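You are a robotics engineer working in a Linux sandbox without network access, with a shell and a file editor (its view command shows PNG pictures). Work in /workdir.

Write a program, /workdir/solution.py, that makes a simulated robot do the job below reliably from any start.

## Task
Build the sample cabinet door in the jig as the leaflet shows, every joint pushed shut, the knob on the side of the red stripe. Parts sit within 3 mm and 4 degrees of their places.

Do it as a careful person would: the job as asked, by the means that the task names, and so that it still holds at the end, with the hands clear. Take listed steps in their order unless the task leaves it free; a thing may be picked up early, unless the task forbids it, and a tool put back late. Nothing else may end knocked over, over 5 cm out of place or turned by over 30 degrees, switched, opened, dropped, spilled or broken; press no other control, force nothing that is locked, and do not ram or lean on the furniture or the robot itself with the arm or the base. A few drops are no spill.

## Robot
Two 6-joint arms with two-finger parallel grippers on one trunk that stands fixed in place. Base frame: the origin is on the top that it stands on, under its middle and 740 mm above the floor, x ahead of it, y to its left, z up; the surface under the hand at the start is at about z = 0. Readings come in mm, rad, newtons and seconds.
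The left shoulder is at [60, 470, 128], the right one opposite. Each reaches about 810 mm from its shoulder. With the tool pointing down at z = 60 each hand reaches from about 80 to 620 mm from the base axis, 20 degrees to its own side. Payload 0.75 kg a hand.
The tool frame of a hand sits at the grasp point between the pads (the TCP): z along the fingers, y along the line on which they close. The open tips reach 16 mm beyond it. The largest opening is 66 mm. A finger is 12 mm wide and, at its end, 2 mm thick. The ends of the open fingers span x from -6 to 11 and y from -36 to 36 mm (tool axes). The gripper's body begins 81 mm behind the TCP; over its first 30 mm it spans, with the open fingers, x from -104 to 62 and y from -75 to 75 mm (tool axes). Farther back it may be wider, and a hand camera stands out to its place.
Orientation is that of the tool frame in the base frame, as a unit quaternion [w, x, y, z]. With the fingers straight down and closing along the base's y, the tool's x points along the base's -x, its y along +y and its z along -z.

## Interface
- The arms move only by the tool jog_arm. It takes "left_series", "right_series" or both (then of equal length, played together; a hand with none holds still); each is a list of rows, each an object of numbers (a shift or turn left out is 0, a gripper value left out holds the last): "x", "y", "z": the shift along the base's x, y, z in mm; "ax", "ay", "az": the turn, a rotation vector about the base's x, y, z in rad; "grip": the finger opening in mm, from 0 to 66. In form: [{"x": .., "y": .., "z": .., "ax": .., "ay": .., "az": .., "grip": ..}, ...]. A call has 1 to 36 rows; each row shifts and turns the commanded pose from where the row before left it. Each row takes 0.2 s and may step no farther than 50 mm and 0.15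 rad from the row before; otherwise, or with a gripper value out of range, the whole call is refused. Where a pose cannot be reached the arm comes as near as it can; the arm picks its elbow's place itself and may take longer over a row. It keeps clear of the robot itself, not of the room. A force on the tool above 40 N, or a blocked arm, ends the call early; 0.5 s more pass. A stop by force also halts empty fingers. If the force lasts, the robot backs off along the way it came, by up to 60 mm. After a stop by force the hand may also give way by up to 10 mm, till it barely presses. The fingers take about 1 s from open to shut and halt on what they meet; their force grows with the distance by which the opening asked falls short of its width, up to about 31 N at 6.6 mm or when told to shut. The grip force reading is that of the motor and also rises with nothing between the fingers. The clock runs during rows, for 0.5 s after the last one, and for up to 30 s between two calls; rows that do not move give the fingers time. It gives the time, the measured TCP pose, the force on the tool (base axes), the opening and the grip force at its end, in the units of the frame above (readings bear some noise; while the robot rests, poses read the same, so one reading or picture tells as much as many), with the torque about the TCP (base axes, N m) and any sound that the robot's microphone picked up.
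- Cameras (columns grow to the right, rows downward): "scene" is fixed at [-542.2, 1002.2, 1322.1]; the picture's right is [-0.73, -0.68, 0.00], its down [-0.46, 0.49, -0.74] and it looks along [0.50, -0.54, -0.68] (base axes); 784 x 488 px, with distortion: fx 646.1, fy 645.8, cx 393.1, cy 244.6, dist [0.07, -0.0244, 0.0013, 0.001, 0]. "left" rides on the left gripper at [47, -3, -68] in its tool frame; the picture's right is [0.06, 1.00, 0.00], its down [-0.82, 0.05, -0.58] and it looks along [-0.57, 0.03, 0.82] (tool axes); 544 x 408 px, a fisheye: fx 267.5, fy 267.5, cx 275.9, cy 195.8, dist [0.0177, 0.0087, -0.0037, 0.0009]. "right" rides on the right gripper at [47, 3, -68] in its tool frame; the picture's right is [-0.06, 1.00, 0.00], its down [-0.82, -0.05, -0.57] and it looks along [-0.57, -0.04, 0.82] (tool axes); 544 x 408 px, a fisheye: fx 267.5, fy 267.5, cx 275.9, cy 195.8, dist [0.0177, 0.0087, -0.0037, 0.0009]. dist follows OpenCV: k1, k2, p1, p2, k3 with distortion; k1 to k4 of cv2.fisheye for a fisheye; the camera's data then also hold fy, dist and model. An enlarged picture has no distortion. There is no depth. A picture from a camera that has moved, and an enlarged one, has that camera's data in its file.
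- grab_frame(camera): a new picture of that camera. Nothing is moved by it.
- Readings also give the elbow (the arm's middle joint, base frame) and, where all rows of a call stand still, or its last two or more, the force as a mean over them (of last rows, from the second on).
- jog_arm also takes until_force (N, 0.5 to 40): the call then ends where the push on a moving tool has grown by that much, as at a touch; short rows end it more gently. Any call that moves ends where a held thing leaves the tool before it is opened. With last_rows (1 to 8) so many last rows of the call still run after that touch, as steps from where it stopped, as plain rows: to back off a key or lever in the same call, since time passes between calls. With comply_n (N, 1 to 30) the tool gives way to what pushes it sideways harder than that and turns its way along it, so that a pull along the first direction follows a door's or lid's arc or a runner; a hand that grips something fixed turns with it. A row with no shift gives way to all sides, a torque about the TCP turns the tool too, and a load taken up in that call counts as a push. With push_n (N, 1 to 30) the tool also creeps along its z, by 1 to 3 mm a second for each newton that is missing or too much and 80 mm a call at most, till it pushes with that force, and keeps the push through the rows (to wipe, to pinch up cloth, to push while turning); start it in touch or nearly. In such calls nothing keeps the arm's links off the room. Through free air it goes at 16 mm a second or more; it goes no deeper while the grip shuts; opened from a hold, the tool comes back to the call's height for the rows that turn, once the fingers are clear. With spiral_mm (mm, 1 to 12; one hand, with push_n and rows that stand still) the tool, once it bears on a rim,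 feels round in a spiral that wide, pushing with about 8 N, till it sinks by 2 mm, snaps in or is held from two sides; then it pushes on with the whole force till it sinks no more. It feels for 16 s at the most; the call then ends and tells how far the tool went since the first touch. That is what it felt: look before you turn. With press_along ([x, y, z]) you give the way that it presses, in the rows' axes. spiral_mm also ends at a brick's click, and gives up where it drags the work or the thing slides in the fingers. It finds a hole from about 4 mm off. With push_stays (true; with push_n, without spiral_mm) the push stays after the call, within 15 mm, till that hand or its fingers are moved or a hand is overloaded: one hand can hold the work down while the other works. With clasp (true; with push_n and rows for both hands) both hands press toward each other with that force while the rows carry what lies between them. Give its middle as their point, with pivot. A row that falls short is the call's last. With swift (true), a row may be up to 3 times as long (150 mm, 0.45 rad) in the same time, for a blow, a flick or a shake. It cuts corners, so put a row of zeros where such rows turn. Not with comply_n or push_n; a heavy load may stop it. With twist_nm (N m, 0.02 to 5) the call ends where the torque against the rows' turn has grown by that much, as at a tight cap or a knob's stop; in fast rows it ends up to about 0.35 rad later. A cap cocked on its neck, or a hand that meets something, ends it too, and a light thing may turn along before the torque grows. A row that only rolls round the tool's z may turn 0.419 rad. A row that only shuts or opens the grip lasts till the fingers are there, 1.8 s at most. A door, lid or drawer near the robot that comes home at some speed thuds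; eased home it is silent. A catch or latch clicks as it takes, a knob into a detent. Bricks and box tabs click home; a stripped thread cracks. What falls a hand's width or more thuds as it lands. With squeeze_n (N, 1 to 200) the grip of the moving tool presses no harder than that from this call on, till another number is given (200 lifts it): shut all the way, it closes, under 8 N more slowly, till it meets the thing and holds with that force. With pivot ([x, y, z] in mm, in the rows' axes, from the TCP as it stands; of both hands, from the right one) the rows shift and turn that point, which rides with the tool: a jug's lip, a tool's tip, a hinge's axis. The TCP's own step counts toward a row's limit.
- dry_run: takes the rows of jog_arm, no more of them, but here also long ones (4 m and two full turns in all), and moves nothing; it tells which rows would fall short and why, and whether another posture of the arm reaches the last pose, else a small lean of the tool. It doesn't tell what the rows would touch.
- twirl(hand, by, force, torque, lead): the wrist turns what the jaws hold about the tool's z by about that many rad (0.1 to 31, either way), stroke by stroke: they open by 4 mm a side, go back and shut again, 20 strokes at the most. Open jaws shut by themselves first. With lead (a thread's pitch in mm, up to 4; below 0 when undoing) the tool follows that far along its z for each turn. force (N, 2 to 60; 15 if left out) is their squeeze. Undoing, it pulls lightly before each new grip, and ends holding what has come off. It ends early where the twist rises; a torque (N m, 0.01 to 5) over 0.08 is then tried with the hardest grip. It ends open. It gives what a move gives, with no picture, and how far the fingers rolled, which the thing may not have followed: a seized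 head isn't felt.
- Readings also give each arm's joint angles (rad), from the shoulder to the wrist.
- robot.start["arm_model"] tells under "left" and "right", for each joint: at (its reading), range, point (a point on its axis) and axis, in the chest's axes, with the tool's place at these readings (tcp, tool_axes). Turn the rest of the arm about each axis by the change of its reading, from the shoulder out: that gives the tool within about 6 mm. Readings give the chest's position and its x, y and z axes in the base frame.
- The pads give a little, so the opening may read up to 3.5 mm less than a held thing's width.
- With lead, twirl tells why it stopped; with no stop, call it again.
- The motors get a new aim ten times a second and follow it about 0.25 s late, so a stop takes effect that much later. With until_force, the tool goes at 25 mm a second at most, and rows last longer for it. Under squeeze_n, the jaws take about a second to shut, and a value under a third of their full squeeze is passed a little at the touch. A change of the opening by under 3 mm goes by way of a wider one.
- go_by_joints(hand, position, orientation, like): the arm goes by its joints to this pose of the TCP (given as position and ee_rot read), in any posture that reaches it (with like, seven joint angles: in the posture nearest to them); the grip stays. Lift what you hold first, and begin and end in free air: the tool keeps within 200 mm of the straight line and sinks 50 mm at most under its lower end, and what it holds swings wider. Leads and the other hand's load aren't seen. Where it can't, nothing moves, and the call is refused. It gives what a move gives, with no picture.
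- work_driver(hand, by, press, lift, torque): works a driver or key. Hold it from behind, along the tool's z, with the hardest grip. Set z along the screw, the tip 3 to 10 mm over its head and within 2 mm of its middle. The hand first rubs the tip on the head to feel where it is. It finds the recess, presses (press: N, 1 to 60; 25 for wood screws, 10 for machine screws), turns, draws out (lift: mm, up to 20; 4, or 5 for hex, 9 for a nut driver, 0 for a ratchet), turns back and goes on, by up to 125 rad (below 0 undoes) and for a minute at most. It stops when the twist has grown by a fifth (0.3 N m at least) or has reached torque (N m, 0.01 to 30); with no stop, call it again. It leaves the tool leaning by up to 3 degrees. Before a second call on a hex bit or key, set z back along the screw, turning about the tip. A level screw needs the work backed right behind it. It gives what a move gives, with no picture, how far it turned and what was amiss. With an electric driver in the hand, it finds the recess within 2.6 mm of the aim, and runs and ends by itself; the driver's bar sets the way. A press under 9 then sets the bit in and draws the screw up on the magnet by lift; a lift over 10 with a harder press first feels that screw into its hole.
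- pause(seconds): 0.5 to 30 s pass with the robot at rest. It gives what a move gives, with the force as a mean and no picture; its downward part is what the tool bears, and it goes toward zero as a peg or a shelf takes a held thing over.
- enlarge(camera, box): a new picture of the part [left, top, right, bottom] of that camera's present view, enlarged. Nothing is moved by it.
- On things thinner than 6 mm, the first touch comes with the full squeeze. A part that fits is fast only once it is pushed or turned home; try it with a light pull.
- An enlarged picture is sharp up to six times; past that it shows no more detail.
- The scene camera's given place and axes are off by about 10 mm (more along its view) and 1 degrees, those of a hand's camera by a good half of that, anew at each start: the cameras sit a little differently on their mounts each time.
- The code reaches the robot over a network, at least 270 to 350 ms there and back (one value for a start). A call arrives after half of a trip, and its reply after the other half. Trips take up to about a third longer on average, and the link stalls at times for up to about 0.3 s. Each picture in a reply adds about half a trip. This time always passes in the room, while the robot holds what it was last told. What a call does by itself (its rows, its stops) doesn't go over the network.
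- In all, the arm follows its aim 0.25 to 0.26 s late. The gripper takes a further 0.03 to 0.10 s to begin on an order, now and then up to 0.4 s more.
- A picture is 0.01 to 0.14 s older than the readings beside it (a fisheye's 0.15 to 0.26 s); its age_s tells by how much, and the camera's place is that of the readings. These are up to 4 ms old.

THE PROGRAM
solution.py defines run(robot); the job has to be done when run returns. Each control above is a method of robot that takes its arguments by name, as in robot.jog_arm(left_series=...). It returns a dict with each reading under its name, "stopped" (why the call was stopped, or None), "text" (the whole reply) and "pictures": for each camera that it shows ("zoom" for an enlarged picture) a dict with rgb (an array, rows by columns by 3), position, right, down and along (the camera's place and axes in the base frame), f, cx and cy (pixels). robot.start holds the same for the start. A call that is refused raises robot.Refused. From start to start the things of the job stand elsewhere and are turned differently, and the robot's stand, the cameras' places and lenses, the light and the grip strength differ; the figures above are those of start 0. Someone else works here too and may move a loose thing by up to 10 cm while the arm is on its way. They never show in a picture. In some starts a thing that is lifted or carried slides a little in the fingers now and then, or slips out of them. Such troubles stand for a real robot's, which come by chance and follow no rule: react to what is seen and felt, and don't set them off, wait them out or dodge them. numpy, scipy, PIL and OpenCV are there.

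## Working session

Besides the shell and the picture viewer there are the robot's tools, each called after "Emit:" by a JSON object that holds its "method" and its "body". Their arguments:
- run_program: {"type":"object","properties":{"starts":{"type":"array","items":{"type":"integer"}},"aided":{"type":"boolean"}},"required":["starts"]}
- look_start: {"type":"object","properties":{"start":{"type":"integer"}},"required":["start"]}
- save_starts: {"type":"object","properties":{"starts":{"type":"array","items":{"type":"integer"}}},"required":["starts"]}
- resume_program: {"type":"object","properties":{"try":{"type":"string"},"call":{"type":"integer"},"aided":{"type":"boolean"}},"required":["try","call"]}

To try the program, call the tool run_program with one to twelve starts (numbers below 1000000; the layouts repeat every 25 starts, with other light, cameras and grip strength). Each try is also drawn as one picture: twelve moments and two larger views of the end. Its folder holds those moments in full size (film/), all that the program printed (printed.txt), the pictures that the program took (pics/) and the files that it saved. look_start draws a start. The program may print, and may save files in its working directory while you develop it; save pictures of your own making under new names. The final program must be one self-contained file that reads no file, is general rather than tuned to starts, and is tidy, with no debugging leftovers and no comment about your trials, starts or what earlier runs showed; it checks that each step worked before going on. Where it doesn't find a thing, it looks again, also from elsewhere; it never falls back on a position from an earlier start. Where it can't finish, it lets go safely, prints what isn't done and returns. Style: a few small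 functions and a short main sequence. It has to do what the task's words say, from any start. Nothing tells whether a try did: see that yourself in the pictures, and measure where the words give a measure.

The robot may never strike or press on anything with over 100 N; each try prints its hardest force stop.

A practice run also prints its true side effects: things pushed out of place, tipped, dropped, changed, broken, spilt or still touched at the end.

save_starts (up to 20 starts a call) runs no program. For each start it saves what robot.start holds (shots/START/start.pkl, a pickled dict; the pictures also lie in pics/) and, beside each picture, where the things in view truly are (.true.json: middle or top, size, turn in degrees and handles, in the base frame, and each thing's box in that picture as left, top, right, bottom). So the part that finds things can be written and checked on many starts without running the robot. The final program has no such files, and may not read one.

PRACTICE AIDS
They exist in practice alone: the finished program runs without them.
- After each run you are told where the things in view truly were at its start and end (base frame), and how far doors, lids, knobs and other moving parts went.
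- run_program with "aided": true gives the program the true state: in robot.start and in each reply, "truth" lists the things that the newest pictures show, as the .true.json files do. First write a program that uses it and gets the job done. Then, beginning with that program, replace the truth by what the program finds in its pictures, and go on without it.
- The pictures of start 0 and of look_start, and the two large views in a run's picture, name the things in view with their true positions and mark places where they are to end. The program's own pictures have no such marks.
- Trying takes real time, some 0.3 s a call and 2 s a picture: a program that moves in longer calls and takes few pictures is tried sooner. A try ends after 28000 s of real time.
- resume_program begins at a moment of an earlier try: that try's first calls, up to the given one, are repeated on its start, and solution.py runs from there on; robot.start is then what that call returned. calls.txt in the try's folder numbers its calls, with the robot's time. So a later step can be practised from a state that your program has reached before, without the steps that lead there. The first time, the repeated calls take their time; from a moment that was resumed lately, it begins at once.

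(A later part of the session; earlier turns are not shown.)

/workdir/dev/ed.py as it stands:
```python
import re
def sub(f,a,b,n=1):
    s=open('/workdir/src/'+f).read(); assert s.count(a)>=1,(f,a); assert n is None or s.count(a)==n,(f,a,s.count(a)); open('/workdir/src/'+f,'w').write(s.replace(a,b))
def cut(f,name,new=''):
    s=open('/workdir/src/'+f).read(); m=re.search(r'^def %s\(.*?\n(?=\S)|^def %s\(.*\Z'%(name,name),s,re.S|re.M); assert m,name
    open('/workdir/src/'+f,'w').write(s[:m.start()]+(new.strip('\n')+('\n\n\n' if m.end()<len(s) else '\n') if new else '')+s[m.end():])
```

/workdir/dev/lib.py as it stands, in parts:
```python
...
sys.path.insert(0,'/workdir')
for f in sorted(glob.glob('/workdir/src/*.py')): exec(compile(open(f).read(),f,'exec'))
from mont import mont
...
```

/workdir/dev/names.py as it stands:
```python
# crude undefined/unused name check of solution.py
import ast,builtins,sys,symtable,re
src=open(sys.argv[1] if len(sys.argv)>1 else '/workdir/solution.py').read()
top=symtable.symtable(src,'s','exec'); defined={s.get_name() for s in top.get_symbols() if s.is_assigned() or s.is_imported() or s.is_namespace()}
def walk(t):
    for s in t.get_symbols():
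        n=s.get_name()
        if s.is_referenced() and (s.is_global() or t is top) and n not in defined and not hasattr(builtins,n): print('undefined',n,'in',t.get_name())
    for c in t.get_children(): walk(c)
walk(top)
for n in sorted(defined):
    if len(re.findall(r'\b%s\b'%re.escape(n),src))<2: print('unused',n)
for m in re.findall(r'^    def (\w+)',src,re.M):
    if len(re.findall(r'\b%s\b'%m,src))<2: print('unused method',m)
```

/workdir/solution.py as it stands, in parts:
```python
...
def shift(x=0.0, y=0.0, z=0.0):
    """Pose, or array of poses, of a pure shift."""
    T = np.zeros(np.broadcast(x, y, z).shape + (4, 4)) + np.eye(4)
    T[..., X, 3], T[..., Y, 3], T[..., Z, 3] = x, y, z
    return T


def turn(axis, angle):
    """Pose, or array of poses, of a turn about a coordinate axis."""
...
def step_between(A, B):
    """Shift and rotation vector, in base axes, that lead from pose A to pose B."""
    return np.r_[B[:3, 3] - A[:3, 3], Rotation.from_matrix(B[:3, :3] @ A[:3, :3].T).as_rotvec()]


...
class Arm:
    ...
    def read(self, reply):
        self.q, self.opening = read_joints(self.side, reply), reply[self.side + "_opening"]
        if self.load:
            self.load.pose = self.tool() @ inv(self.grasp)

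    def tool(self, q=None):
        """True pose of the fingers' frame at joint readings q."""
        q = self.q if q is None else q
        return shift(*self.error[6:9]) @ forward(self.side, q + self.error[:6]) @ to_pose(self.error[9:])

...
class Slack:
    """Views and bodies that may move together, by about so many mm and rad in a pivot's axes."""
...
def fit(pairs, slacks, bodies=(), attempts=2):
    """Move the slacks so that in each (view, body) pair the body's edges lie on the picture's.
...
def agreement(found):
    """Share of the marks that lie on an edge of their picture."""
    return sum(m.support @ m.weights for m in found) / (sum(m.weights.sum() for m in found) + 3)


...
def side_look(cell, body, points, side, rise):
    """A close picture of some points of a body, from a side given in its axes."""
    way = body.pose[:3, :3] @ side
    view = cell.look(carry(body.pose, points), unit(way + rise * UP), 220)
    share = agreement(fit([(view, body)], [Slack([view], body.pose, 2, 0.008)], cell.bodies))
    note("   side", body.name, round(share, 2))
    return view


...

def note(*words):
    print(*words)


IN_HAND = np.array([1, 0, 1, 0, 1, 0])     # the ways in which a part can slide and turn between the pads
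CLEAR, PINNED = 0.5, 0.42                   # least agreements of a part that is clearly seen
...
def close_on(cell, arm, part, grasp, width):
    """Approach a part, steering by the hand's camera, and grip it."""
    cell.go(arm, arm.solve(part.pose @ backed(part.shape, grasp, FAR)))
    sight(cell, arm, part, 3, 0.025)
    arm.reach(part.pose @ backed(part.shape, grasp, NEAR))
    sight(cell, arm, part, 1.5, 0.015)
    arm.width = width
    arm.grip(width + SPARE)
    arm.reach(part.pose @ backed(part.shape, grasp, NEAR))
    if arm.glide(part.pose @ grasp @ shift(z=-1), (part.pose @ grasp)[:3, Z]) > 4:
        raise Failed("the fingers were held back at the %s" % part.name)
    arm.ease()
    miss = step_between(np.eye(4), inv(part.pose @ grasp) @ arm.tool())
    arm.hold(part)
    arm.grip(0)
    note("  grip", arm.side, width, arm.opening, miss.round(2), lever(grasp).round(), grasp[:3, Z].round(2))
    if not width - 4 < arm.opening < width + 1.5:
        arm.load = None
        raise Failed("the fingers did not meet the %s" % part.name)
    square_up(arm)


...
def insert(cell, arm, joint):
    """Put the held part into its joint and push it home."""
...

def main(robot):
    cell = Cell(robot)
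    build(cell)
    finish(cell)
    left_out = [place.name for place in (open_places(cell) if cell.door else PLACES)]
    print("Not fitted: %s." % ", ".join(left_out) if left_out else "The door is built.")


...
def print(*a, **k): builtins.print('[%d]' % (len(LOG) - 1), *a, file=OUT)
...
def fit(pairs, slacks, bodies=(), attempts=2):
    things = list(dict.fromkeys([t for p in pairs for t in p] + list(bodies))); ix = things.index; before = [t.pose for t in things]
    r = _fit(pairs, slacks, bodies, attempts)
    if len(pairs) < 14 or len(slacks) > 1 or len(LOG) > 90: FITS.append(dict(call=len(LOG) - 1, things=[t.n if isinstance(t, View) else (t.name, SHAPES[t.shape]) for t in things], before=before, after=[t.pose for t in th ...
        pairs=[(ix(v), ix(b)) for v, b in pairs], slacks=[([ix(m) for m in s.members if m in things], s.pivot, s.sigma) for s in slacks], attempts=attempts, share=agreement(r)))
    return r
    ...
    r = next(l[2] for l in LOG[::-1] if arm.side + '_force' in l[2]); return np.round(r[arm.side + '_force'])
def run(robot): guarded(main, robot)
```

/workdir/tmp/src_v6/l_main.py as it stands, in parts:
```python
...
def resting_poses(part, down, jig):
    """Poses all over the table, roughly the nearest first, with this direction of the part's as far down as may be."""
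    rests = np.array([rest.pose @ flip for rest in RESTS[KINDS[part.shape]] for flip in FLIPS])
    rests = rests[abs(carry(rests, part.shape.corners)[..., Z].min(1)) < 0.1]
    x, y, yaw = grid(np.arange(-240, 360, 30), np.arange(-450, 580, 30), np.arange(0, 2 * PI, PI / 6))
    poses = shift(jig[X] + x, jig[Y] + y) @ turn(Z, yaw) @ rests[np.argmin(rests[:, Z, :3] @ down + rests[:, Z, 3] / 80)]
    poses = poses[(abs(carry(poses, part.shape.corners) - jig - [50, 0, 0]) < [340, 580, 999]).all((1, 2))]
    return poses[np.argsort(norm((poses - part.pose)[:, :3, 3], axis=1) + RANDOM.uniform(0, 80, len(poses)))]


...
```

```bash
cd /workdir && cat > dev/final.py <<'EOF'
# builds the tidy solution.py from src/*.py
import glob,re
s=''.join(open(f).read() for f in sorted(glob.glob('/workdir/src/*.py')))
def sub(a,b):
    global s
    assert s.count(a)==1,(a,s.count(a)); s=s.replace(a,b)
sub('def note(*words):\n    print(*words)\n\n\n','')
s=''.join(l for l in s.splitlines(True) if not re.match(r'\s*(note|checkpoint)\(',l))
sub('    share = agreement(fit([(view, body)], [Slack([view], body.pose, 2, 0.008)], cell.bodies))\n','    fit([(view, body)], [Slack([view], body.pose, 2, 0.008)], cell.bodies)\n')
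sub('    miss = step_between(np.eye(4), inv(part.pose @ grasp) @ arm.tool())\n','')
sub('def main(robot):','def run(robot):')
s=re.sub(r'\n{4,}','\n\n\n',s).rstrip('\n')+'\n'
open('/workdir/solution.py','w').write(s)
EOF
python dev/final.py && python dev/names.py && python -m py_compile solution.py && wc solution.py && awk 'length>120' solution.py | wc -l; grep -n "note\|checkpoint\|print\|open(" solution.py; python -m pyflakes solution.py 2>&1 | head; cp solution.py tmp/final_v1.py; df -h /workdir | tail -1; free -m
```

```text
unused run
 1848 11448 87678 solution.py
1
1816:            print("Trouble: %s." % trouble)
1830:            print("Trouble: %s." % trouble)
1848:    print("Not fitted: %s." % ", ".join(left_out) if left_out else "The door is built.")
python3.13: No module named pyflakes
/dev/vda        252G  9.0G   73G  12% /
               total        used        free      shared  buff/cache   available
Mem:            3984         387        3567          13         288        3597
Swap:              0           0           0
```

```bash
cd /workdir && awk 'length>120' solution.py; python - <<'EOF'
import sys; sys.path.insert(0,'dev')
from ed import sub
sub('src/l_main.py','''    poses = shift(jig[X] + x, jig[Y] + y) @ turn(Z, yaw) @ rests[np.argmin(rests[:, Z, :3] @ down + rests[:, Z, 3] / 80)]
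''','''    rest = rests[np.argmin(rests[:, Z, :3] @ down + rests[:, Z, 3] / 80)]
    poses = shift(jig[X] + x, jig[Y] + y) @ turn(Z, yaw) @ rest
''')
EOF
python dev/final.py && python dev/names.py && python -m py_compile solution.py && awk 'length>120' solution.py | wc -l; cp solution.py tmp/final_v1.py
```

```text
    poses = shift(jig[X] + x, jig[Y] + y) @ turn(Z, yaw) @ rests[np.argmin(rests[:, Z, :3] @ down + rests[:, Z, 3] / 80)]
unused run
1
Traceback (most recent call last):
  File "<stdin>", line 3, in <module>
  File "/workdir/dev/ed.py", line 3, in sub
    s=open('/workdir/src/'+f).read(); assert s.count(a)>=1,(f,a); assert n is None or s.count(a)==n,(f,a,s.count(a)); open('/workdir/src/'+f,'w').write(s.replace(a,b))
      ~~~~^^^^^^^^^^^^^^^^^^^
FileNotFoundError: [Errno 2] No such file or directory: '/workdir/src/src/l_main.py'
```

```bash
cd /workdir && python - <<'EOF'
import sys; sys.path.insert(0,'dev')
from ed import sub
sub('l_main.py','''    poses = shift(jig[X] + x, jig[Y] + y) @ turn(Z, yaw) @ rests[np.argmin(rests[:, Z, :3] @ down + rests[:, Z, 3] / 80)]
''','''    rest = rests[np.argmin(rests[:, Z, :3] @ down + rests[:, Z, 3] / 80)]
    poses = shift(jig[X] + x, jig[Y] + y) @ turn(Z, yaw) @ rest
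''')
EOF
python dev/final.py && python dev/names.py && python -m py_compile solution.py && awk 'length>120' solution.py | wc -l; cp solution.py tmp/final_v1.py
```

```text
unused run
0
```

Emit:
{"method": "run_program", "body": {"starts": [150,151,152,153,154,155,156,157,158,159,160,161]}}

```text
start 150: the program ran to its end; ended at 2506 s after 1048 calls; force stops 1, the hardest at 40 N; side effects: none; picture: runs/024_start150/film.png
truly, at the start (base frame, mm): plain stile middle [397.0, 73.0, 20.0], turned -96.0 degrees; knob stile middle [219.0, 100.0, 20.0], turned -94.0 degrees; end rail middle [104.0, 180.0, 10.0], turned -177.0 degrees; end rail middle [377.0, 357.0, 27.0], turned -140.0 degrees; middle rail middle [479.0, 205.0, 10.0], turned -14.0 degrees; door panel middle [309.0, -170.0, 72.0], turned -108.0 degrees; door panel middle [395.0, -198.0, 72.0], turned -108.0 degrees; panel holder middle [354.0, -185.0, 13.0], turned -108.0 degrees; rail holder middle [325.0, 420.0, 12.0], turned -90.0 degrees; door leaflet middle [614.0, 130.0, 133.0], turned -90.0 degrees; seedling plug middle [305.0, -389.0, 33.0], turned 10.0 degrees; dome middle [385.0, -389.0, 18.0], turned 180.0 degrees; plant basket middle [225.0, -389.0, 25.0], turned -90.0 degrees; seedling plug middle [305.0, -472.0, 33.0], turned -40.0 degrees; dome middle [385.0, -472.0, 18.0], turned 180.0 degrees
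truly, at the end (base frame, mm): plain stile middle [310.0, 129.0, 32.0], turned -90.0 degrees; knob stile middle [300.0, 129.0, 192.0], turned -90.0 degrees; end rail middle [310.0, 259.0, 112.0], turned -90.0 degrees; end rail middle [309.0, -1.0, 112.0], turned 90.0 degrees; middle rail middle [310.0, 129.0, 112.0], turned 90.0 degrees; door panel middle [310.0, 63.0, 112.0], turned 90.0 degrees; door panel middle [310.0, 193.0, 112.0], turned 90.0 degrees; seedling plug middle [305.0, -389.0, 33.0], turned 10.0 degrees; seedling plug middle [305.0, -472.0, 33.0], turned -40.0 degrees; plant basket middle [225.0, -389.0, 25.0], turned -90.0 degrees; rail holder middle [325.0, 420.0, 12.0], turned -90.0 degrees; plant basket middle [225.0, -472.0, 25.0], turned -90.0 degrees; dome middle [385.0, -389.0, 18.0], turned 180.0 degrees; dome middle [385.0, -472.0, 18.0], turned 180.0 degrees; seedling plug middle [305.0, -555.0, 33.0], turned -90.0 degrees; plant basket middle [225.0, -555.0, 25.0], turned -90.0 degrees
Trouble: the plain stile slipped out of the fingers.
Trouble: stopped in row 8 (right hand): the force on the tool passed its limit at 40 N (the readings are from after the stop); the commanded pose is now the measured one.
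Trouble: the knob stile slipped out of the fingers.
The door is built.

start 151: the program ran to its end; ended at 1681 s after 732 calls; force stops 0; side effects: none; picture: runs/024_start151/film.png
truly, at the start (base frame, mm): plain stile middle [428.0, -82.0, 20.0], turned -91.0 degrees; knob stile middle [106.0, -168.0, 20.0], turned 161.0 degrees; end rail middle [155.0, 82.0, 10.0], turned 44.0 degrees; end rail middle [483.0, 189.0, 10.0], turned 179.0 degrees; middle rail middle [377.0, 168.0, 10.0], turned -93.0 degrees; door panel middle [361.0, -354.0, 72.0], turned -89.0 degrees; door panel middle [451.0, -353.0, 72.0], turned -89.0 degrees; rail holder middle [325.0, 270.0, 12.0], turned -90.0 degrees; door leaflet middle [607.0, 36.0, 133.0], turned -88.0 degrees; panel holder middle [408.0, -354.0, 13.0], turned -89.0 degrees; seedling plug middle [305.0, -539.0, 33.0], turned 10.0 degrees
truly, at the end (base frame, mm): plain stile middle [310.0, -20.0, 32.0], turned 90.0 degrees; knob stile middle [300.0, -20.0, 192.0], turned -90.0 degrees; end rail middle [309.0, -150.0, 112.0], turned 90.0 degrees; end rail middle [310.0, 110.0, 112.0], turned -90.0 degrees; middle rail middle [310.0, -20.0, 112.0], turned -90.0 degrees; door panel middle [309.0, -86.0, 112.0], turned -90.0 degrees; door panel middle [310.0, 45.0, 112.0], turned -90.0 degrees; seedling plug middle [305.0, -539.0, 33.0], turned 10.0 degrees; panel holder middle [408.0, -354.0, 13.0], turned -89.0 degrees; plant basket middle [225.0, -539.0, 25.0], turned -90.0 degrees; rail holder middle [325.0, 270.0, 12.0], turned -90.0 degrees; dome middle [385.0, -539.0, 18.0], turned 180.0 degrees; seedling plug middle [305.0, -622.0, 33.0], turned -40.0 degrees; plant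 basket middle [225.0, -622.0, 25.0], turned -90.0 degrees; dome middle [385.0, -622.0, 18.0], turned 180.0 degrees
The door is built.

start 152: the program ran to its end; ended at 1650 s after 712 calls; force stops 0; side effects: none; picture: runs/024_start152/film.png
truly, at the start (base frame, mm): plain stile middle [393.0, -56.0, 20.0], turned -84.0 degrees; knob stile middle [113.0, -8.0, 20.0], turned 101.0 degrees; end rail middle [144.0, 330.0, 10.0], turned 132.0 degrees; end rail middle [411.0, 166.0, 10.0], turned -116.0 degrees; middle rail middle [456.0, -64.0, 10.0], turned 177.0 degrees; door panel middle [145.0, -302.0, 72.0], turned -90.0 degrees; door panel middle [235.0, -303.0, 72.0], turned -90.0 degrees; panel holder middle [192.0, -303.0, 13.0], turned -90.0 degrees; rail holder middle [325.0, 270.0, 12.0], turned -90.0 degrees; door leaflet middle [614.0, -20.0, 133.0], turned -90.0 degrees; seedling plug middle [305.0, -539.0, 33.0], turned 10.0 degrees; dome middle [385.0, -539.0, 18.0], turned 180.0 degrees; plant basket middle [225.0, -539.0, 25.0], turned -90.0 degrees
truly, at the end (base frame, mm): plain stile middle [310.0, -20.0, 32.0], turned 90.0 degrees; knob stile middle [300.0, -19.0, 192.0], turned -90.0 degrees; end rail middle [310.0, 111.0, 112.0], turned -90.0 degrees; end rail middle [310.0, -150.0, 112.0], turned 90.0 degrees; middle rail middle [310.0, -19.0, 112.0], turned -90.0 degrees; door panel middle [310.0, 45.0, 112.0], turned -90.0 degrees; door panel middle [310.0, -85.0, 112.0], turned 90.0 degrees; seedling plug middle [305.0, -539.0, 33.0], turned 10.0 degrees; plant basket middle [225.0, -539.0, 25.0], turned -90.0 degrees; dome middle [385.0, -539.0, 18.0], turned 180.0 degrees; panel holder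 middle [190.0, -303.0, 13.0], turned -90.0 degrees; rail holder middle [325.0, 270.0, 12.0], turned -90.0 degrees; seedling plug middle [305.0, -622.0, 33.0], turned -40.0 degrees; plant basket middle [225.0, -622.0, 25.0], turned -90.0 degrees; dome middle [385.0, -622.0, 18.0], turned 180.0 degrees
The door is built.

start 153: the program ran to its end; ended at 1707 s after 771 calls; force stops 0; side effects: none; picture: runs/024_start153/film.png
truly, at the start (base frame, mm): plain stile middle [432.0, -149.0, 20.0], turned 78.0 degrees; knob stile middle [181.0, 1.0, 20.0], turned 72.0 degrees; end rail middle [188.0, 188.0, 10.0], turned 65.0 degrees; end rail middle [443.0, 98.0, 10.0], turned 72.0 degrees; middle rail middle [391.0, 200.0, 10.0], turned -86.0 degrees; door panel middle [182.0, -250.0, 72.0], turned -127.0 degrees; door panel middle [254.0, -304.0, 72.0], turned -127.0 degrees; rail holder middle [325.0, 270.0, 12.0], turned -90.0 degrees; panel holder middle [219.0, -278.0, 13.0], turned -127.0 degrees; door leaflet middle [614.0, -20.0, 133.0], turned -90.0 degrees
truly, at the end (base frame, mm): plain stile middle [310.0, -20.0, 32.0], turned 90.0 degrees; knob stile middle [300.0, -20.0, 192.0], turned -90.0 degrees; end rail middle [310.0, 110.0, 112.0], turned -90.0 degrees; end rail middle [310.0, -150.0, 112.0], turned 90.0 degrees; middle rail middle [310.0, -20.0, 112.0], turned 90.0 degrees; door panel middle [310.0, -84.0, 112.0], turned 90.0 degrees; door panel middle [310.0, 45.0, 112.0], turned -90.0 degrees; seedling plug middle [305.0, -539.0, 33.0], turned 10.0 degrees; plant basket middle [225.0, -539.0, 25.0], turned -90.0 degrees; rail holder middle [325.0, 270.0, 12.0], turned -90.0 degrees; dome middle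 [385.0, -539.0, 18.0], turned 180.0 degrees; panel holder middle [219.0, -278.0, 13.0], turned -127.0 degrees; seedling plug middle [305.0, -622.0, 33.0], turned -40.0 degrees; plant basket middle [225.0, -622.0, 25.0], turned -90.0 degrees; dome middle [385.0, -622.0, 18.0], turned 180.0 degrees
The door is built.

start 154: the program ran to its end; ended at 1570 s after 681 calls; force stops 0; side effects: none; picture: runs/024_start154/film.png
truly, at the start (base frame, mm): plain stile middle [348.0, 36.0, 20.0], turned -88.0 degrees; knob stile middle [139.0, -162.0, 20.0], turned 79.0 degrees; end rail middle [69.0, 143.0, 10.0], turned 136.0 degrees; end rail middle [427.0, 116.0, 10.0], turned 7.0 degrees; middle rail middle [294.0, 447.0, 10.0], turned -172.0 degrees; door panel middle [244.0, -290.0, 72.0], turned -100.0 degrees; door panel middle [333.0, -305.0, 72.0], turned -100.0 degrees; dome middle [335.0, -539.0, 18.0], turned 180.0 degrees; seedling plug middle [255.0, -539.0, 33.0], turned 10.0 degrees; rail holder middle [271.0, 289.0, 12.0], turned -86.0 degrees; dome middle [335.0, -622.0, 18.0], turned 180.0 degrees; seedling plug middle [255.0, -622.0, 33.0], turned -40.0 degrees; panel holder middle [291.0, -298.0, 13.0], turned -100.0 degrees; plant basket middle [183.0, -543.0, 25.0], turned -90.0 degrees; dome middle [335.0, -705.0, 18.0], turned 180.0 degrees; door leaflet middle [549.0, -35.0, 133.0], turned -96.0 degrees
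truly, at the end (base frame, mm): plain stile middle [260.0, -20.0, 32.0], turned -90.0 degrees; knob stile middle [250.0, -20.0, 192.0], turned -90.0 degrees; end rail middle [259.0, 110.0, 112.0], turned -90.0 degrees; end rail middle [259.0, -150.0, 112.0], turned 90.0 degrees; middle rail middle [259.0, -20.0, 112.0], turned 90.0 degrees; door panel middle [259.0, 44.0, 112.0], turned 90.0 degrees; door panel middle [259.0, -86.0, 112.0], turned -90.0 degrees; panel holder middle [290.0, -298.0, 13.0], turned -100.0 degrees; seedling plug middle [255.0, -539.0, 33.0], turned 10.0 degrees; rail holder middle [271.0, 289.0, 12.0], turned -86.0 degrees; dome middle [335.0, -539.0, 18.0], turned 180.0 degrees; plant basket middle [183.0, -543.0, 25.0], turned -90.0 degrees; seedling plug middle [255.0, -622.0, 33.0], turned -40.0 degrees; dome middle [335.0, -622.0, 18.0], turned 180.0 degrees
The door is built.

start 155: the program ran to its end; ended at 1750 s after 746 calls; force stops 0; side effects: none; picture: runs/024_start155/film.png
truly, at the start (base frame, mm): plain stile middle [391.0, 4.0, 20.0], turned 94.0 degrees; knob stile middle [227.0, 86.0, 20.0], turned -89.0 degrees; end rail middle [111.0, 48.0, 10.0], turned -153.0 degrees; end rail middle [457.0, 176.0, 10.0], turned -3.0 degrees; middle rail middle [292.0, 438.0, 10.0], turned 118.0 degrees; door panel middle [221.0, -286.0, 72.0], turned -119.0 degrees; door panel middle [300.0, -330.0, 72.0], turned -119.0 degrees; door leaflet middle [620.0, 34.0, 133.0], turned -90.0 degrees; rail holder middle [325.0, 320.0, 12.0], turned -90.0 degrees; panel holder middle [262.0, -309.0, 13.0], turned -119.0 degrees
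truly, at the end (base frame, mm): plain stile middle [310.0, 30.0, 32.0], turned 90.0 degrees; knob stile middle [300.0, 30.0, 192.0], turned -90.0 degrees; end rail middle [309.0, 160.0, 112.0], turned -90.0 degrees; end rail middle [310.0, -100.0, 112.0], turned 90.0 degrees; middle rail middle [310.0, 30.0, 112.0], turned 90.0 degrees; door panel middle [310.0, 95.0, 112.0], turned 90.0 degrees; door panel middle [310.0, -34.0, 112.0], turned 90.0 degrees; seedling plug middle [305.0, -489.0, 33.0], turned 10.0 degrees; plant basket middle [225.0, -489.0, 25.0], turned -90.0 degrees; rail holder middle [325.0, 320.0, 12.0], turned -90.0 degrees; dome middle [385.0, -489.0, 18.0], turned 180.0 degrees; panel holder middle [262.0, -309.0, 13.0], turned -119.0 degrees; seedling plug middle [305.0, -572.0, 33.0], turned -40.0 degrees; plant basket middle [225.0, -572.0, 25.0], turned -90.0 degrees; dome middle [385.0, -572.0, 18.0], turned 180.0 degrees; seedling plug middle [305.0, -655.0, 33.0], turned -90.0 degrees
Trouble: the knob stile is not where it was.
The door is built.

start 156: the program ran to its end; ended at 1828 s after 770 calls; force stops 0; side effects: none; picture: runs/024_start156/film.png
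truly, at the start (base frame, mm): plain stile middle [423.0, 93.0, 20.0], turned -106.0 degrees; knob stile middle [150.0, 207.0, 20.0], turned -67.0 degrees; end rail middle [388.0, 327.0, 10.0], turned -90.0 degrees; end rail middle [526.0, 465.0, 10.0], turned -3.0 degrees; middle rail middle [415.0, 281.0, 12.0], turned 85.0 degrees; door panel middle [263.0, -157.0, 72.0], turned -121.0 degrees; door panel middle [340.0, -203.0, 72.0], turned -121.0 degrees; panel holder middle [303.0, -181.0, 13.0], turned -121.0 degrees; rail holder middle [325.0, 420.0, 12.0], turned -90.0 degrees; door leaflet middle [620.0, 130.0, 133.0], turned -90.0 degrees; seedling plug middle [305.0, -389.0, 33.0], turned 10.0 degrees; dome middle [385.0, -389.0, 18.0], turned 180.0 degrees; plant basket middle [225.0, -389.0, 25.0], turned -90.0 degrees
truly, at the end (base frame, mm): plain stile middle [310.0, 130.0, 32.0], turned 90.0 degrees; knob stile middle [300.0, 130.0, 192.0], turned -90.0 degrees; end rail middle [309.0, 259.0, 112.0], turned -90.0 degrees; end rail middle [310.0, -1.0, 112.0], turned 90.0 degrees; middle rail middle [309.0, 129.0, 112.0], turned -90.0 degrees; door panel middle [309.0, 194.0, 112.0], turned 90.0 degrees; door panel middle [309.0, 64.0, 112.0], turned 90.0 degrees; seedling plug middle [305.0, -389.0, 33.0], turned 10.0 degrees; seedling plug middle [305.0, -472.0, 33.0], turned -40.0 degrees; plant basket middle [225.0, -389.0, 25.0], turned -90.0 degrees; dome middle [385.0, -389.0, 18.0], turned 180.0 degrees; plant basket middle [225.0, -472.0, 25.0], turned -90.0 degrees; rail holder middle [325.0, 420.0, 12.0], turned -90.0 degrees; dome middle [385.0, -472.0, 18.0], turned 180.0 degrees; seedling plug middle [305.0, -555.0, 33.0],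 turned -90.0 degrees; plant basket middle [225.0, -555.0, 25.0], turned -90.0 degrees
Trouble: the middle rail is not where it was.
The door is built.

start 157: the program ran to its end; ended at 1797 s after 767 calls; force stops 0; side effects: none; picture: runs/024_start157/film.png
truly, at the start (base frame, mm): plain stile middle [383.0, -16.0, 20.0], turned -88.0 degrees; knob stile middle [151.0, -121.0, 20.0], turned -82.0 degrees; end rail middle [222.0, 100.0, 10.0], turned -12.0 degrees; end rail middle [467.0, 131.0, 10.0], turned -178.0 degrees; middle rail middle [432.0, 39.0, 10.0], turned 15.0 degrees; door panel middle [265.0, -355.0, 72.0], turned -83.0 degrees; door panel middle [355.0, -345.0, 72.0], turned -83.0 degrees; panel holder middle [312.0, -350.0, 13.0], turned -83.0 degrees; rail holder middle [299.0, 239.0, 12.0], turned -81.0 degrees; door leaflet middle [620.0, -66.0, 133.0], turned -90.0 degrees; dome middle [385.0, -589.0, 18.0], turned 180.0 degrees; seedling plug middle [305.0, -589.0, 33.0], turned 10.0 degrees
truly, at the end (base frame, mm): plain stile middle [310.0, -70.0, 32.0], turned -90.0 degrees; knob stile middle [300.0, -69.0, 192.0], turned -90.0 degrees; end rail middle [310.0, 61.0, 112.0], turned -90.0 degrees; end rail middle [309.0, -200.0, 112.0], turned 90.0 degrees; middle rail middle [310.0, -69.0, 112.0], turned -90.0 degrees; door panel middle [310.0, -4.0, 112.0], turned -90.0 degrees; door panel middle [310.0, -135.0, 112.0], turned -90.0 degrees; panel holder middle [312.0, -350.0, 13.0], turned -83.0 degrees; rail holder middle [299.0, 239.0, 12.0], turned -81.0 degrees; seedling plug middle [305.0, -589.0, 33.0], turned 10.0 degrees; plant basket middle [225.0, -589.0, 25.0], turned -90.0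 degrees; dome middle [385.0, -589.0, 18.0], turned 180.0 degrees; seedling plug middle [305.0, -672.0, 33.0], turned -40.0 degrees
Trouble: the panel slipped out of the fingers.
The door is built.

start 158: the program ran to its end; ended at 1573 s after 690 calls; force stops 0; side effects: none; picture: runs/024_start158/film.png
truly, at the start (base frame, mm): plain stile middle [409.0, -72.0, 20.0], turned -91.0 degrees; knob stile middle [148.0, 42.0, 20.0], turned 78.0 degrees; end rail middle [252.0, 408.0, 10.0], turned 42.0 degrees; end rail middle [472.0, -62.0, 10.0], turned -171.0 degrees; middle rail middle [447.0, 118.0, 10.0], turned 50.0 degrees; door panel middle [227.0, -389.0, 72.0], turned -67.0 degrees; door panel middle [309.0, -353.0, 72.0], turned -67.0 degrees; rail holder middle [325.0, 220.0, 12.0], turned -90.0 degrees; door leaflet middle [614.0, -70.0, 133.0], turned -90.0 degrees; panel holder middle [270.0, -370.0, 13.0], turned -67.0 degrees
truly, at the end (base frame, mm): plain stile middle [310.0, -70.0, 32.0], turned 90.0 degrees; knob stile middle [301.0, -70.0, 192.0], turned -90.0 degrees; end rail middle [310.0, -200.0, 112.0], turned 90.0 degrees; end rail middle [310.0, 60.0, 112.0], turned -90.0 degrees; middle rail middle [310.0, -70.0, 112.0], turned 90.0 degrees; door panel middle [310.0, -5.0, 112.0], turned 90.0 degrees; door panel middle [310.0, -135.0, 112.0], turned 90.0 degrees; panel holder middle [270.0, -370.0, 13.0], turned -67.0 degrees; seedling plug middle [305.0, -589.0, 33.0], turned 10.0 degrees; rail holder middle [325.0, 220.0, 12.0], turned -90.0 degrees; dome middle [385.0, -589.0, 18.0], turned 180.0 degrees; seedling plug middle [305.0, -672.0, 33.0], turned -40.0 degrees
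The door is built.

start 159: the program ran to its end; ended at 1635 s after 712 calls; force stops 0; side effects: none; picture: runs/024_start159/film.png
truly, at the start (base frame, mm): plain stile middle [462.0, -87.0, 20.0], turned -86.0 degrees; knob stile middle [149.0, -123.0, 20.0], turned -94.0 degrees; end rail middle [601.0, 490.0, 10.0], turned -105.0 degrees; end rail middle [38.0, 150.0, 10.0], turned -174.0 degrees; middle rail middle [473.0, 431.0, 10.0], turned -82.0 degrees; door panel middle [231.0, -255.0, 72.0], turned -87.0 degrees; door panel middle [321.0, -251.0, 72.0], turned -87.0 degrees; panel holder middle [278.0, -253.0, 13.0], turned -87.0 degrees; rail holder middle [325.0, 320.0, 12.0], turned -90.0 degrees; door leaflet middle [616.0, 96.0, 133.0], turned -88.0 degrees
truly, at the end (base frame, mm): plain stile middle [310.0, 30.0, 32.0], turned -90.0 degrees; knob stile middle [300.0, 31.0, 192.0], turned -90.0 degrees; end rail middle [309.0, 161.0, 112.0], turned -90.0 degrees; end rail middle [310.0, -100.0, 112.0], turned 90.0 degrees; middle rail middle [310.0, 31.0, 112.0], turned 90.0 degrees; door panel middle [310.0, 95.0, 112.0], turned 90.0 degrees; door panel middle [310.0, -34.0, 112.0], turned -90.0 degrees; seedling plug middle [305.0, -489.0, 33.0], turned 10.0 degrees; plant basket middle [225.0, -489.0, 25.0], turned -90.0 degrees; rail holder middle [325.0, 320.0, 12.0], turned -90.0 degrees; dome middle [385.0, -489.0, 18.0], turned 180.0 degrees; seedling plug middle [305.0, -572.0, 33.0], turned -40.0 degrees; panel holder middle [277.0, -253.0, 13.0], turned -88.0 degrees; plant basket middle [225.0, -572.0, 25.0], turned -90.0 degrees; dome middle [385.0, -572.0, 18.0], turned 180.0 degrees; seedling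 plug middle [305.0, -655.0, 33.0], turned -90.0 degrees
The door is built.

start 160: the program ran to its end; ended at 1920 s after 797 calls; force stops 0; side effects: none; picture: runs/024_start160/film.png
truly, at the start (base frame, mm): plain stile middle [428.0, 59.0, 20.0], turned 80.0 degrees; knob stile middle [143.0, 17.0, 20.0], turned -105.0 degrees; end rail middle [209.0, 223.0, 20.0], turned -41.0 degrees; end rail middle [366.0, 105.0, 16.0], turned -1.0 degrees; middle rail middle [103.0, 279.0, 10.0], turned 1.0 degrees; door panel middle [296.0, -224.0, 72.0], turned -95.0 degrees; door panel middle [386.0, -232.0, 72.0], turned -95.0 degrees; rail holder middle [325.0, 320.0, 12.0], turned -90.0 degrees; panel holder middle [343.0, -228.0, 13.0], turned -95.0 degrees; door leaflet middle [600.0, 78.0, 133.0], turned -95.0 degrees
truly, at the end (base frame, mm): plain stile middle [310.0, 30.0, 32.0], turned -90.0 degrees; knob stile middle [300.0, 30.0, 192.0], turned -90.0 degrees; end rail middle [310.0, -100.0, 112.0], turned 90.0 degrees; end rail middle [310.0, 160.0, 112.0], turned -90.0 degrees; middle rail middle [310.0, 30.0, 112.0], turned 90.0 degrees; door panel middle [310.0, 95.0, 112.0], turned 90.0 degrees; door panel middle [310.0, -34.0, 112.0], turned -90.0 degrees; seedling plug middle [305.0, -489.0, 33.0], turned 10.0 degrees; plant basket middle [225.0, -489.0, 25.0], turned -90.0 degrees; rail holder middle [325.0, 320.0, 12.0], turned -90.0 degrees; dome middle [385.0, -489.0, 18.0], turned 180.0 degrees; seedling plug middle [305.0, -572.0, 33.0], turned -40.0 degrees; plant basket middle [225.0, -572.0, 25.0], turned -90.0 degrees; panel holder middle [342.0, -229.0, 13.0], turned -95.0 degrees; dome middle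 [385.0, -572.0, 18.0], turned 180.0 degrees; seedling plug middle [305.0, -655.0, 33.0], turned -90.0 degrees
Trouble: the knob stile is not where it was.
The door is built.

start 161: the program ran to its end; ended at 1484 s after 669 calls; force stops 0; side effects: none; picture: runs/024_start161/film.png
truly, at the start (base frame, mm): plain stile middle [457.0, 7.0, 20.0], turned -99.0 degrees; knob stile middle [186.0, 26.0, 20.0], turned -98.0 degrees; end rail middle [517.0, 260.0, 10.0], turned -28.0 degrees; end rail middle [26.0, 228.0, 10.0], turned -53.0 degrees; middle rail middle [233.0, 227.0, 10.0], turned 98.0 degrees; door panel middle [214.0, -287.0, 72.0], turned -123.0 degrees; door panel middle [290.0, -335.0, 72.0], turned -123.0 degrees; rail holder middle [325.0, 320.0, 12.0], turned -90.0 degrees; panel holder middle [254.0, -312.0, 13.0], turned -123.0 degrees; door leaflet middle [605.0, -75.0, 133.0], turned -89.0 degrees; seedling plug middle [305.0, -489.0, 33.0], turned 10.0 degrees; dome middle [385.0, -489.0, 18.0], turned 180.0 degrees; plant basket middle [225.0, -489.0, 25.0], turned -90.0 degrees
truly, at the end (base frame, mm): plain stile middle [310.0, 30.0, 32.0], turned -90.0 degrees; knob stile middle [300.0, 30.0, 192.0], turned -90.0 degrees; end rail middle [310.0, 160.0, 112.0], turned -90.0 degrees; end rail middle [309.0, -100.0, 112.0], turned 90.0 degrees; middle rail middle [309.0, 30.0, 112.0], turned -90.0 degrees; door panel middle [309.0, 95.0, 112.0], turned 90.0 degrees; door panel middle [310.0, -34.0, 112.0], turned 90.0 degrees; seedling plug middle [305.0, -489.0, 33.0], turned 10.0 degrees; plant basket middle [225.0, -489.0, 25.0], turned -90.0 degrees; rail holder middle [325.0, 320.0, 12.0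], turned -90.0 degrees; dome middle [385.0, -489.0, 18.0], turned 180.0 degrees; panel holder middle [254.0, -312.0, 13.0], turned -123.0 degrees; seedling plug middle [305.0, -572.0, 33.0], turned -40.0 degrees; plant basket middle [225.0, -572.0, 25.0], turned -90.0 degrees; dome middle [385.0, -572.0, 18.0], turned 180.0 degrees; seedling plug middle [305.0, -655.0, 33.0], turned -90.0 degrees
The door is built.
```

View /workdir/runs/024_start150/film.png

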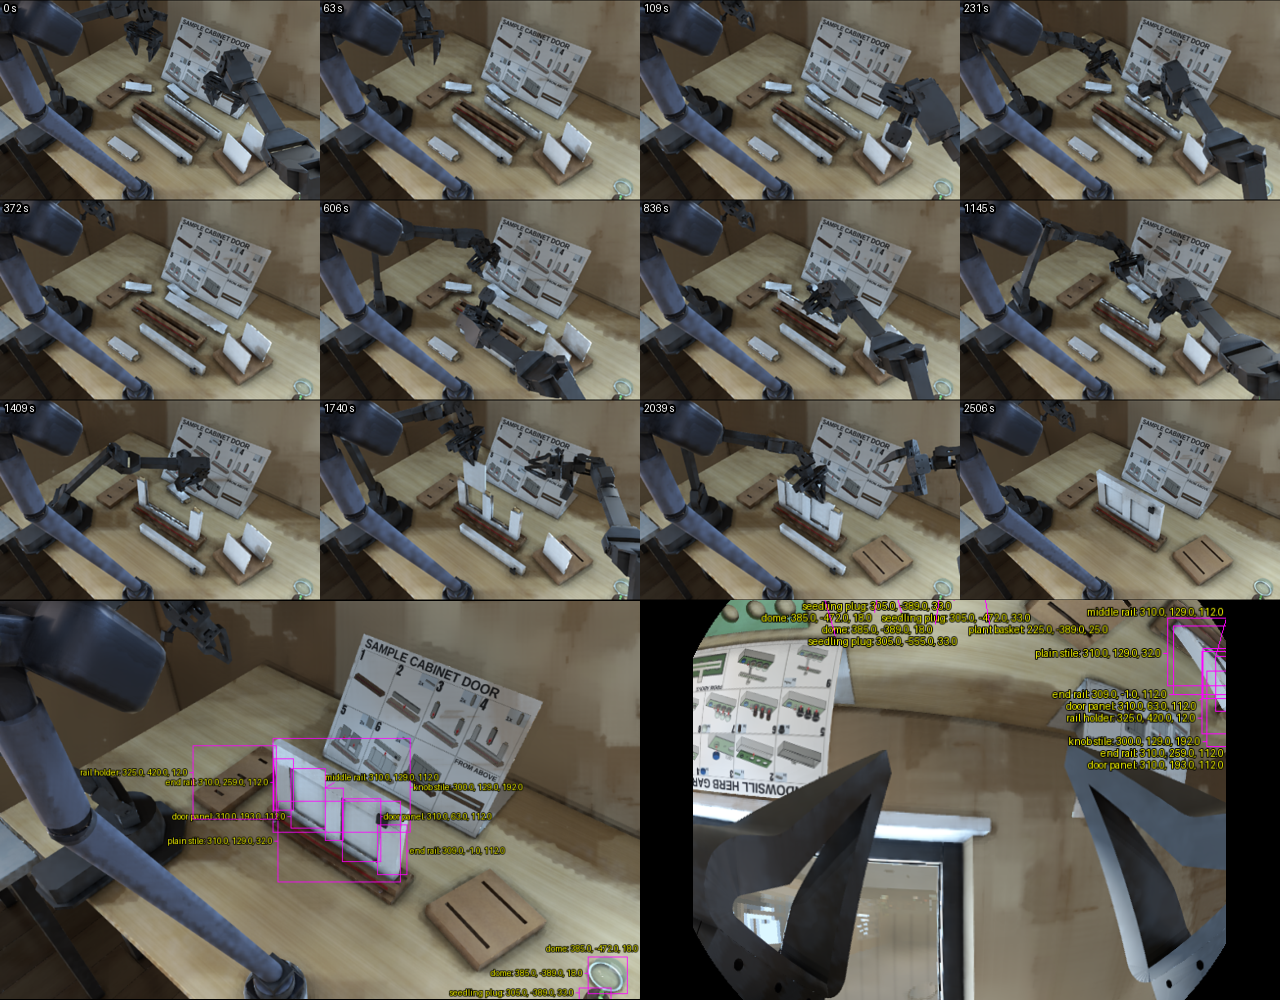

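```bash
cd /workdir/runs/024_start150 && ls | head -20 && cat printed.txt && grep -n -i "stop\|force" calls.txt | head; sed -n 1,5p calls.txt | cut -c1-300; ls pics | wc -l
```

```text
calls.txt
film
film.png
pics
printed.txt
solution.py
Trouble: the plain stile slipped out of the fingers.
Trouble: stopped in row 8 (right hand): the force on the tool passed its limit at 40 N (the readings are from after the stop); the commanded pose is now the measured one.
Trouble: the knob stile slipped out of the fingers.
The door is built.
1 2.7 s jog_arm
2 6.9 s jog_arm
3 12.8 s jog_arm
4 14.6 s jog_arm
5 14.9 s enlarge
516
```

```bash
cd /workdir && cmp solution.py tmp/final_v1.py && cmp solution.py runs/024_start150/solution.py && echo same; cd runs/024_start150; awk '{ if (NR>1) d=$2-p; p=$2; if ($2>230 && $2<900) printf "%s:%d%s ", $1,$2,($4=="enlarge"?"E":"") }' calls.txt; echo; ls film; ls pics | sed -n 1,6p
```

```text
same
65:231 66:231E 67:237 68:242 69:242E 70:248 71:248E 72:256 73:256E 74:263 75:268 76:268E 77:270 78:271E 79:273 80:274 81:276 82:277 83:279 84:280 85:282 86:283 87:284 88:286 89:291 90:291E 91:294 92:295 93:297 94:298 95:300 96:301 97:303 98:304 99:305 100:307 101:308 102:310 103:311 104:313 105:314 106:316 107:317 108:318 109:320 110:321 111:324 112:326 113:334 114:334E 115:337 116:338 117:339E 118:341 119:342 120:344 121:345 122:347 123:348 124:350 125:351 126:352 127:354 128:358 129:359 130:361 131:363 132:365 133:366 134:372 135:378 136:378E 137:385 138:385E 139:389 140:389E 141:397 142:397E 143:402 144:406 145:407E 146:414 147:415E 148:422 149:422E 150:429 151:429E 152:434 153:440 154:440E 155:447 156:448E 157:452 158:452E 159:457 160:461 161:462E 162:469 163:469E 164:475 165:476E 166:481 167:487 168:487E 169:490 170:491E 171:497 172:515 173:515E 174:519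 175:520E 176:526 177:526E 178:531 179:531E 180:536 181:537E 182:542 183:542E 184:550 185:550E 186:557 187:557E 188:565 189:565E 190:572 191:578 192:579E 193:585 194:590 195:590E 196:595 197:600 198:600E 199:605 200:610 201:610E 202:617 203:622 204:628 205:628E 206:630 207:632 208:632E 209:634 210:635 211:637 212:638 213:640 214:641 215:642 216:644 217:645 218:647 219:652 220:652E 221:658 222:662 223:662E 224:668 225:668E 226:671 227:671E 228:673 229:674 230:676 231:677 232:679 233:680 234:681 235:683 236:684 237:686 238:687 239:689 240:690 241:693 242:694 243:702 244:706 245:708 246:709 247:711 248:717 249:718E 250:718E 251:725 252:731 253:731E 254:732E 255:733E 256:736 257:737 258:739 259:739E 260:740E 261:746 262:752 263:753E 264:753E 265:754E 266:757 267:758 268:760 269:761E 270:761E 271:767 272:773 273:774E 274:774E 275:775E 276:778 277:780 278:780E 279:781E 280:788 281:793 282:794E 283:794E 284:795E 285:798 286:800 287:801 288:802 289:804 290:805 291:807 292:809 293:810 294:812 295:815 296:821 297:827 298:828E 299:834 300:835 301:837 302:838 303:845 304:845E 305:846E 306:852 307:858 308:859E 309:859E 310:860E 311:863 312:866 313:866E 314:866E 315:873 316:879 317:879E 318:880E 319:880E 320:884 321:885 322:888 323:888E 324:889E 325:895 
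00_0s.png
01_63s.png
02_109s.png
03_231s.png
04_372s.png
05_606s.png
06_836s.png
07_1145s.png
08_1409s.png
09_1740s.png
10_2039s.png
11_2506s.png
000_left.json
000_left.png
000_right.json
000_right.png
000_scene.json
000_scene.png
```

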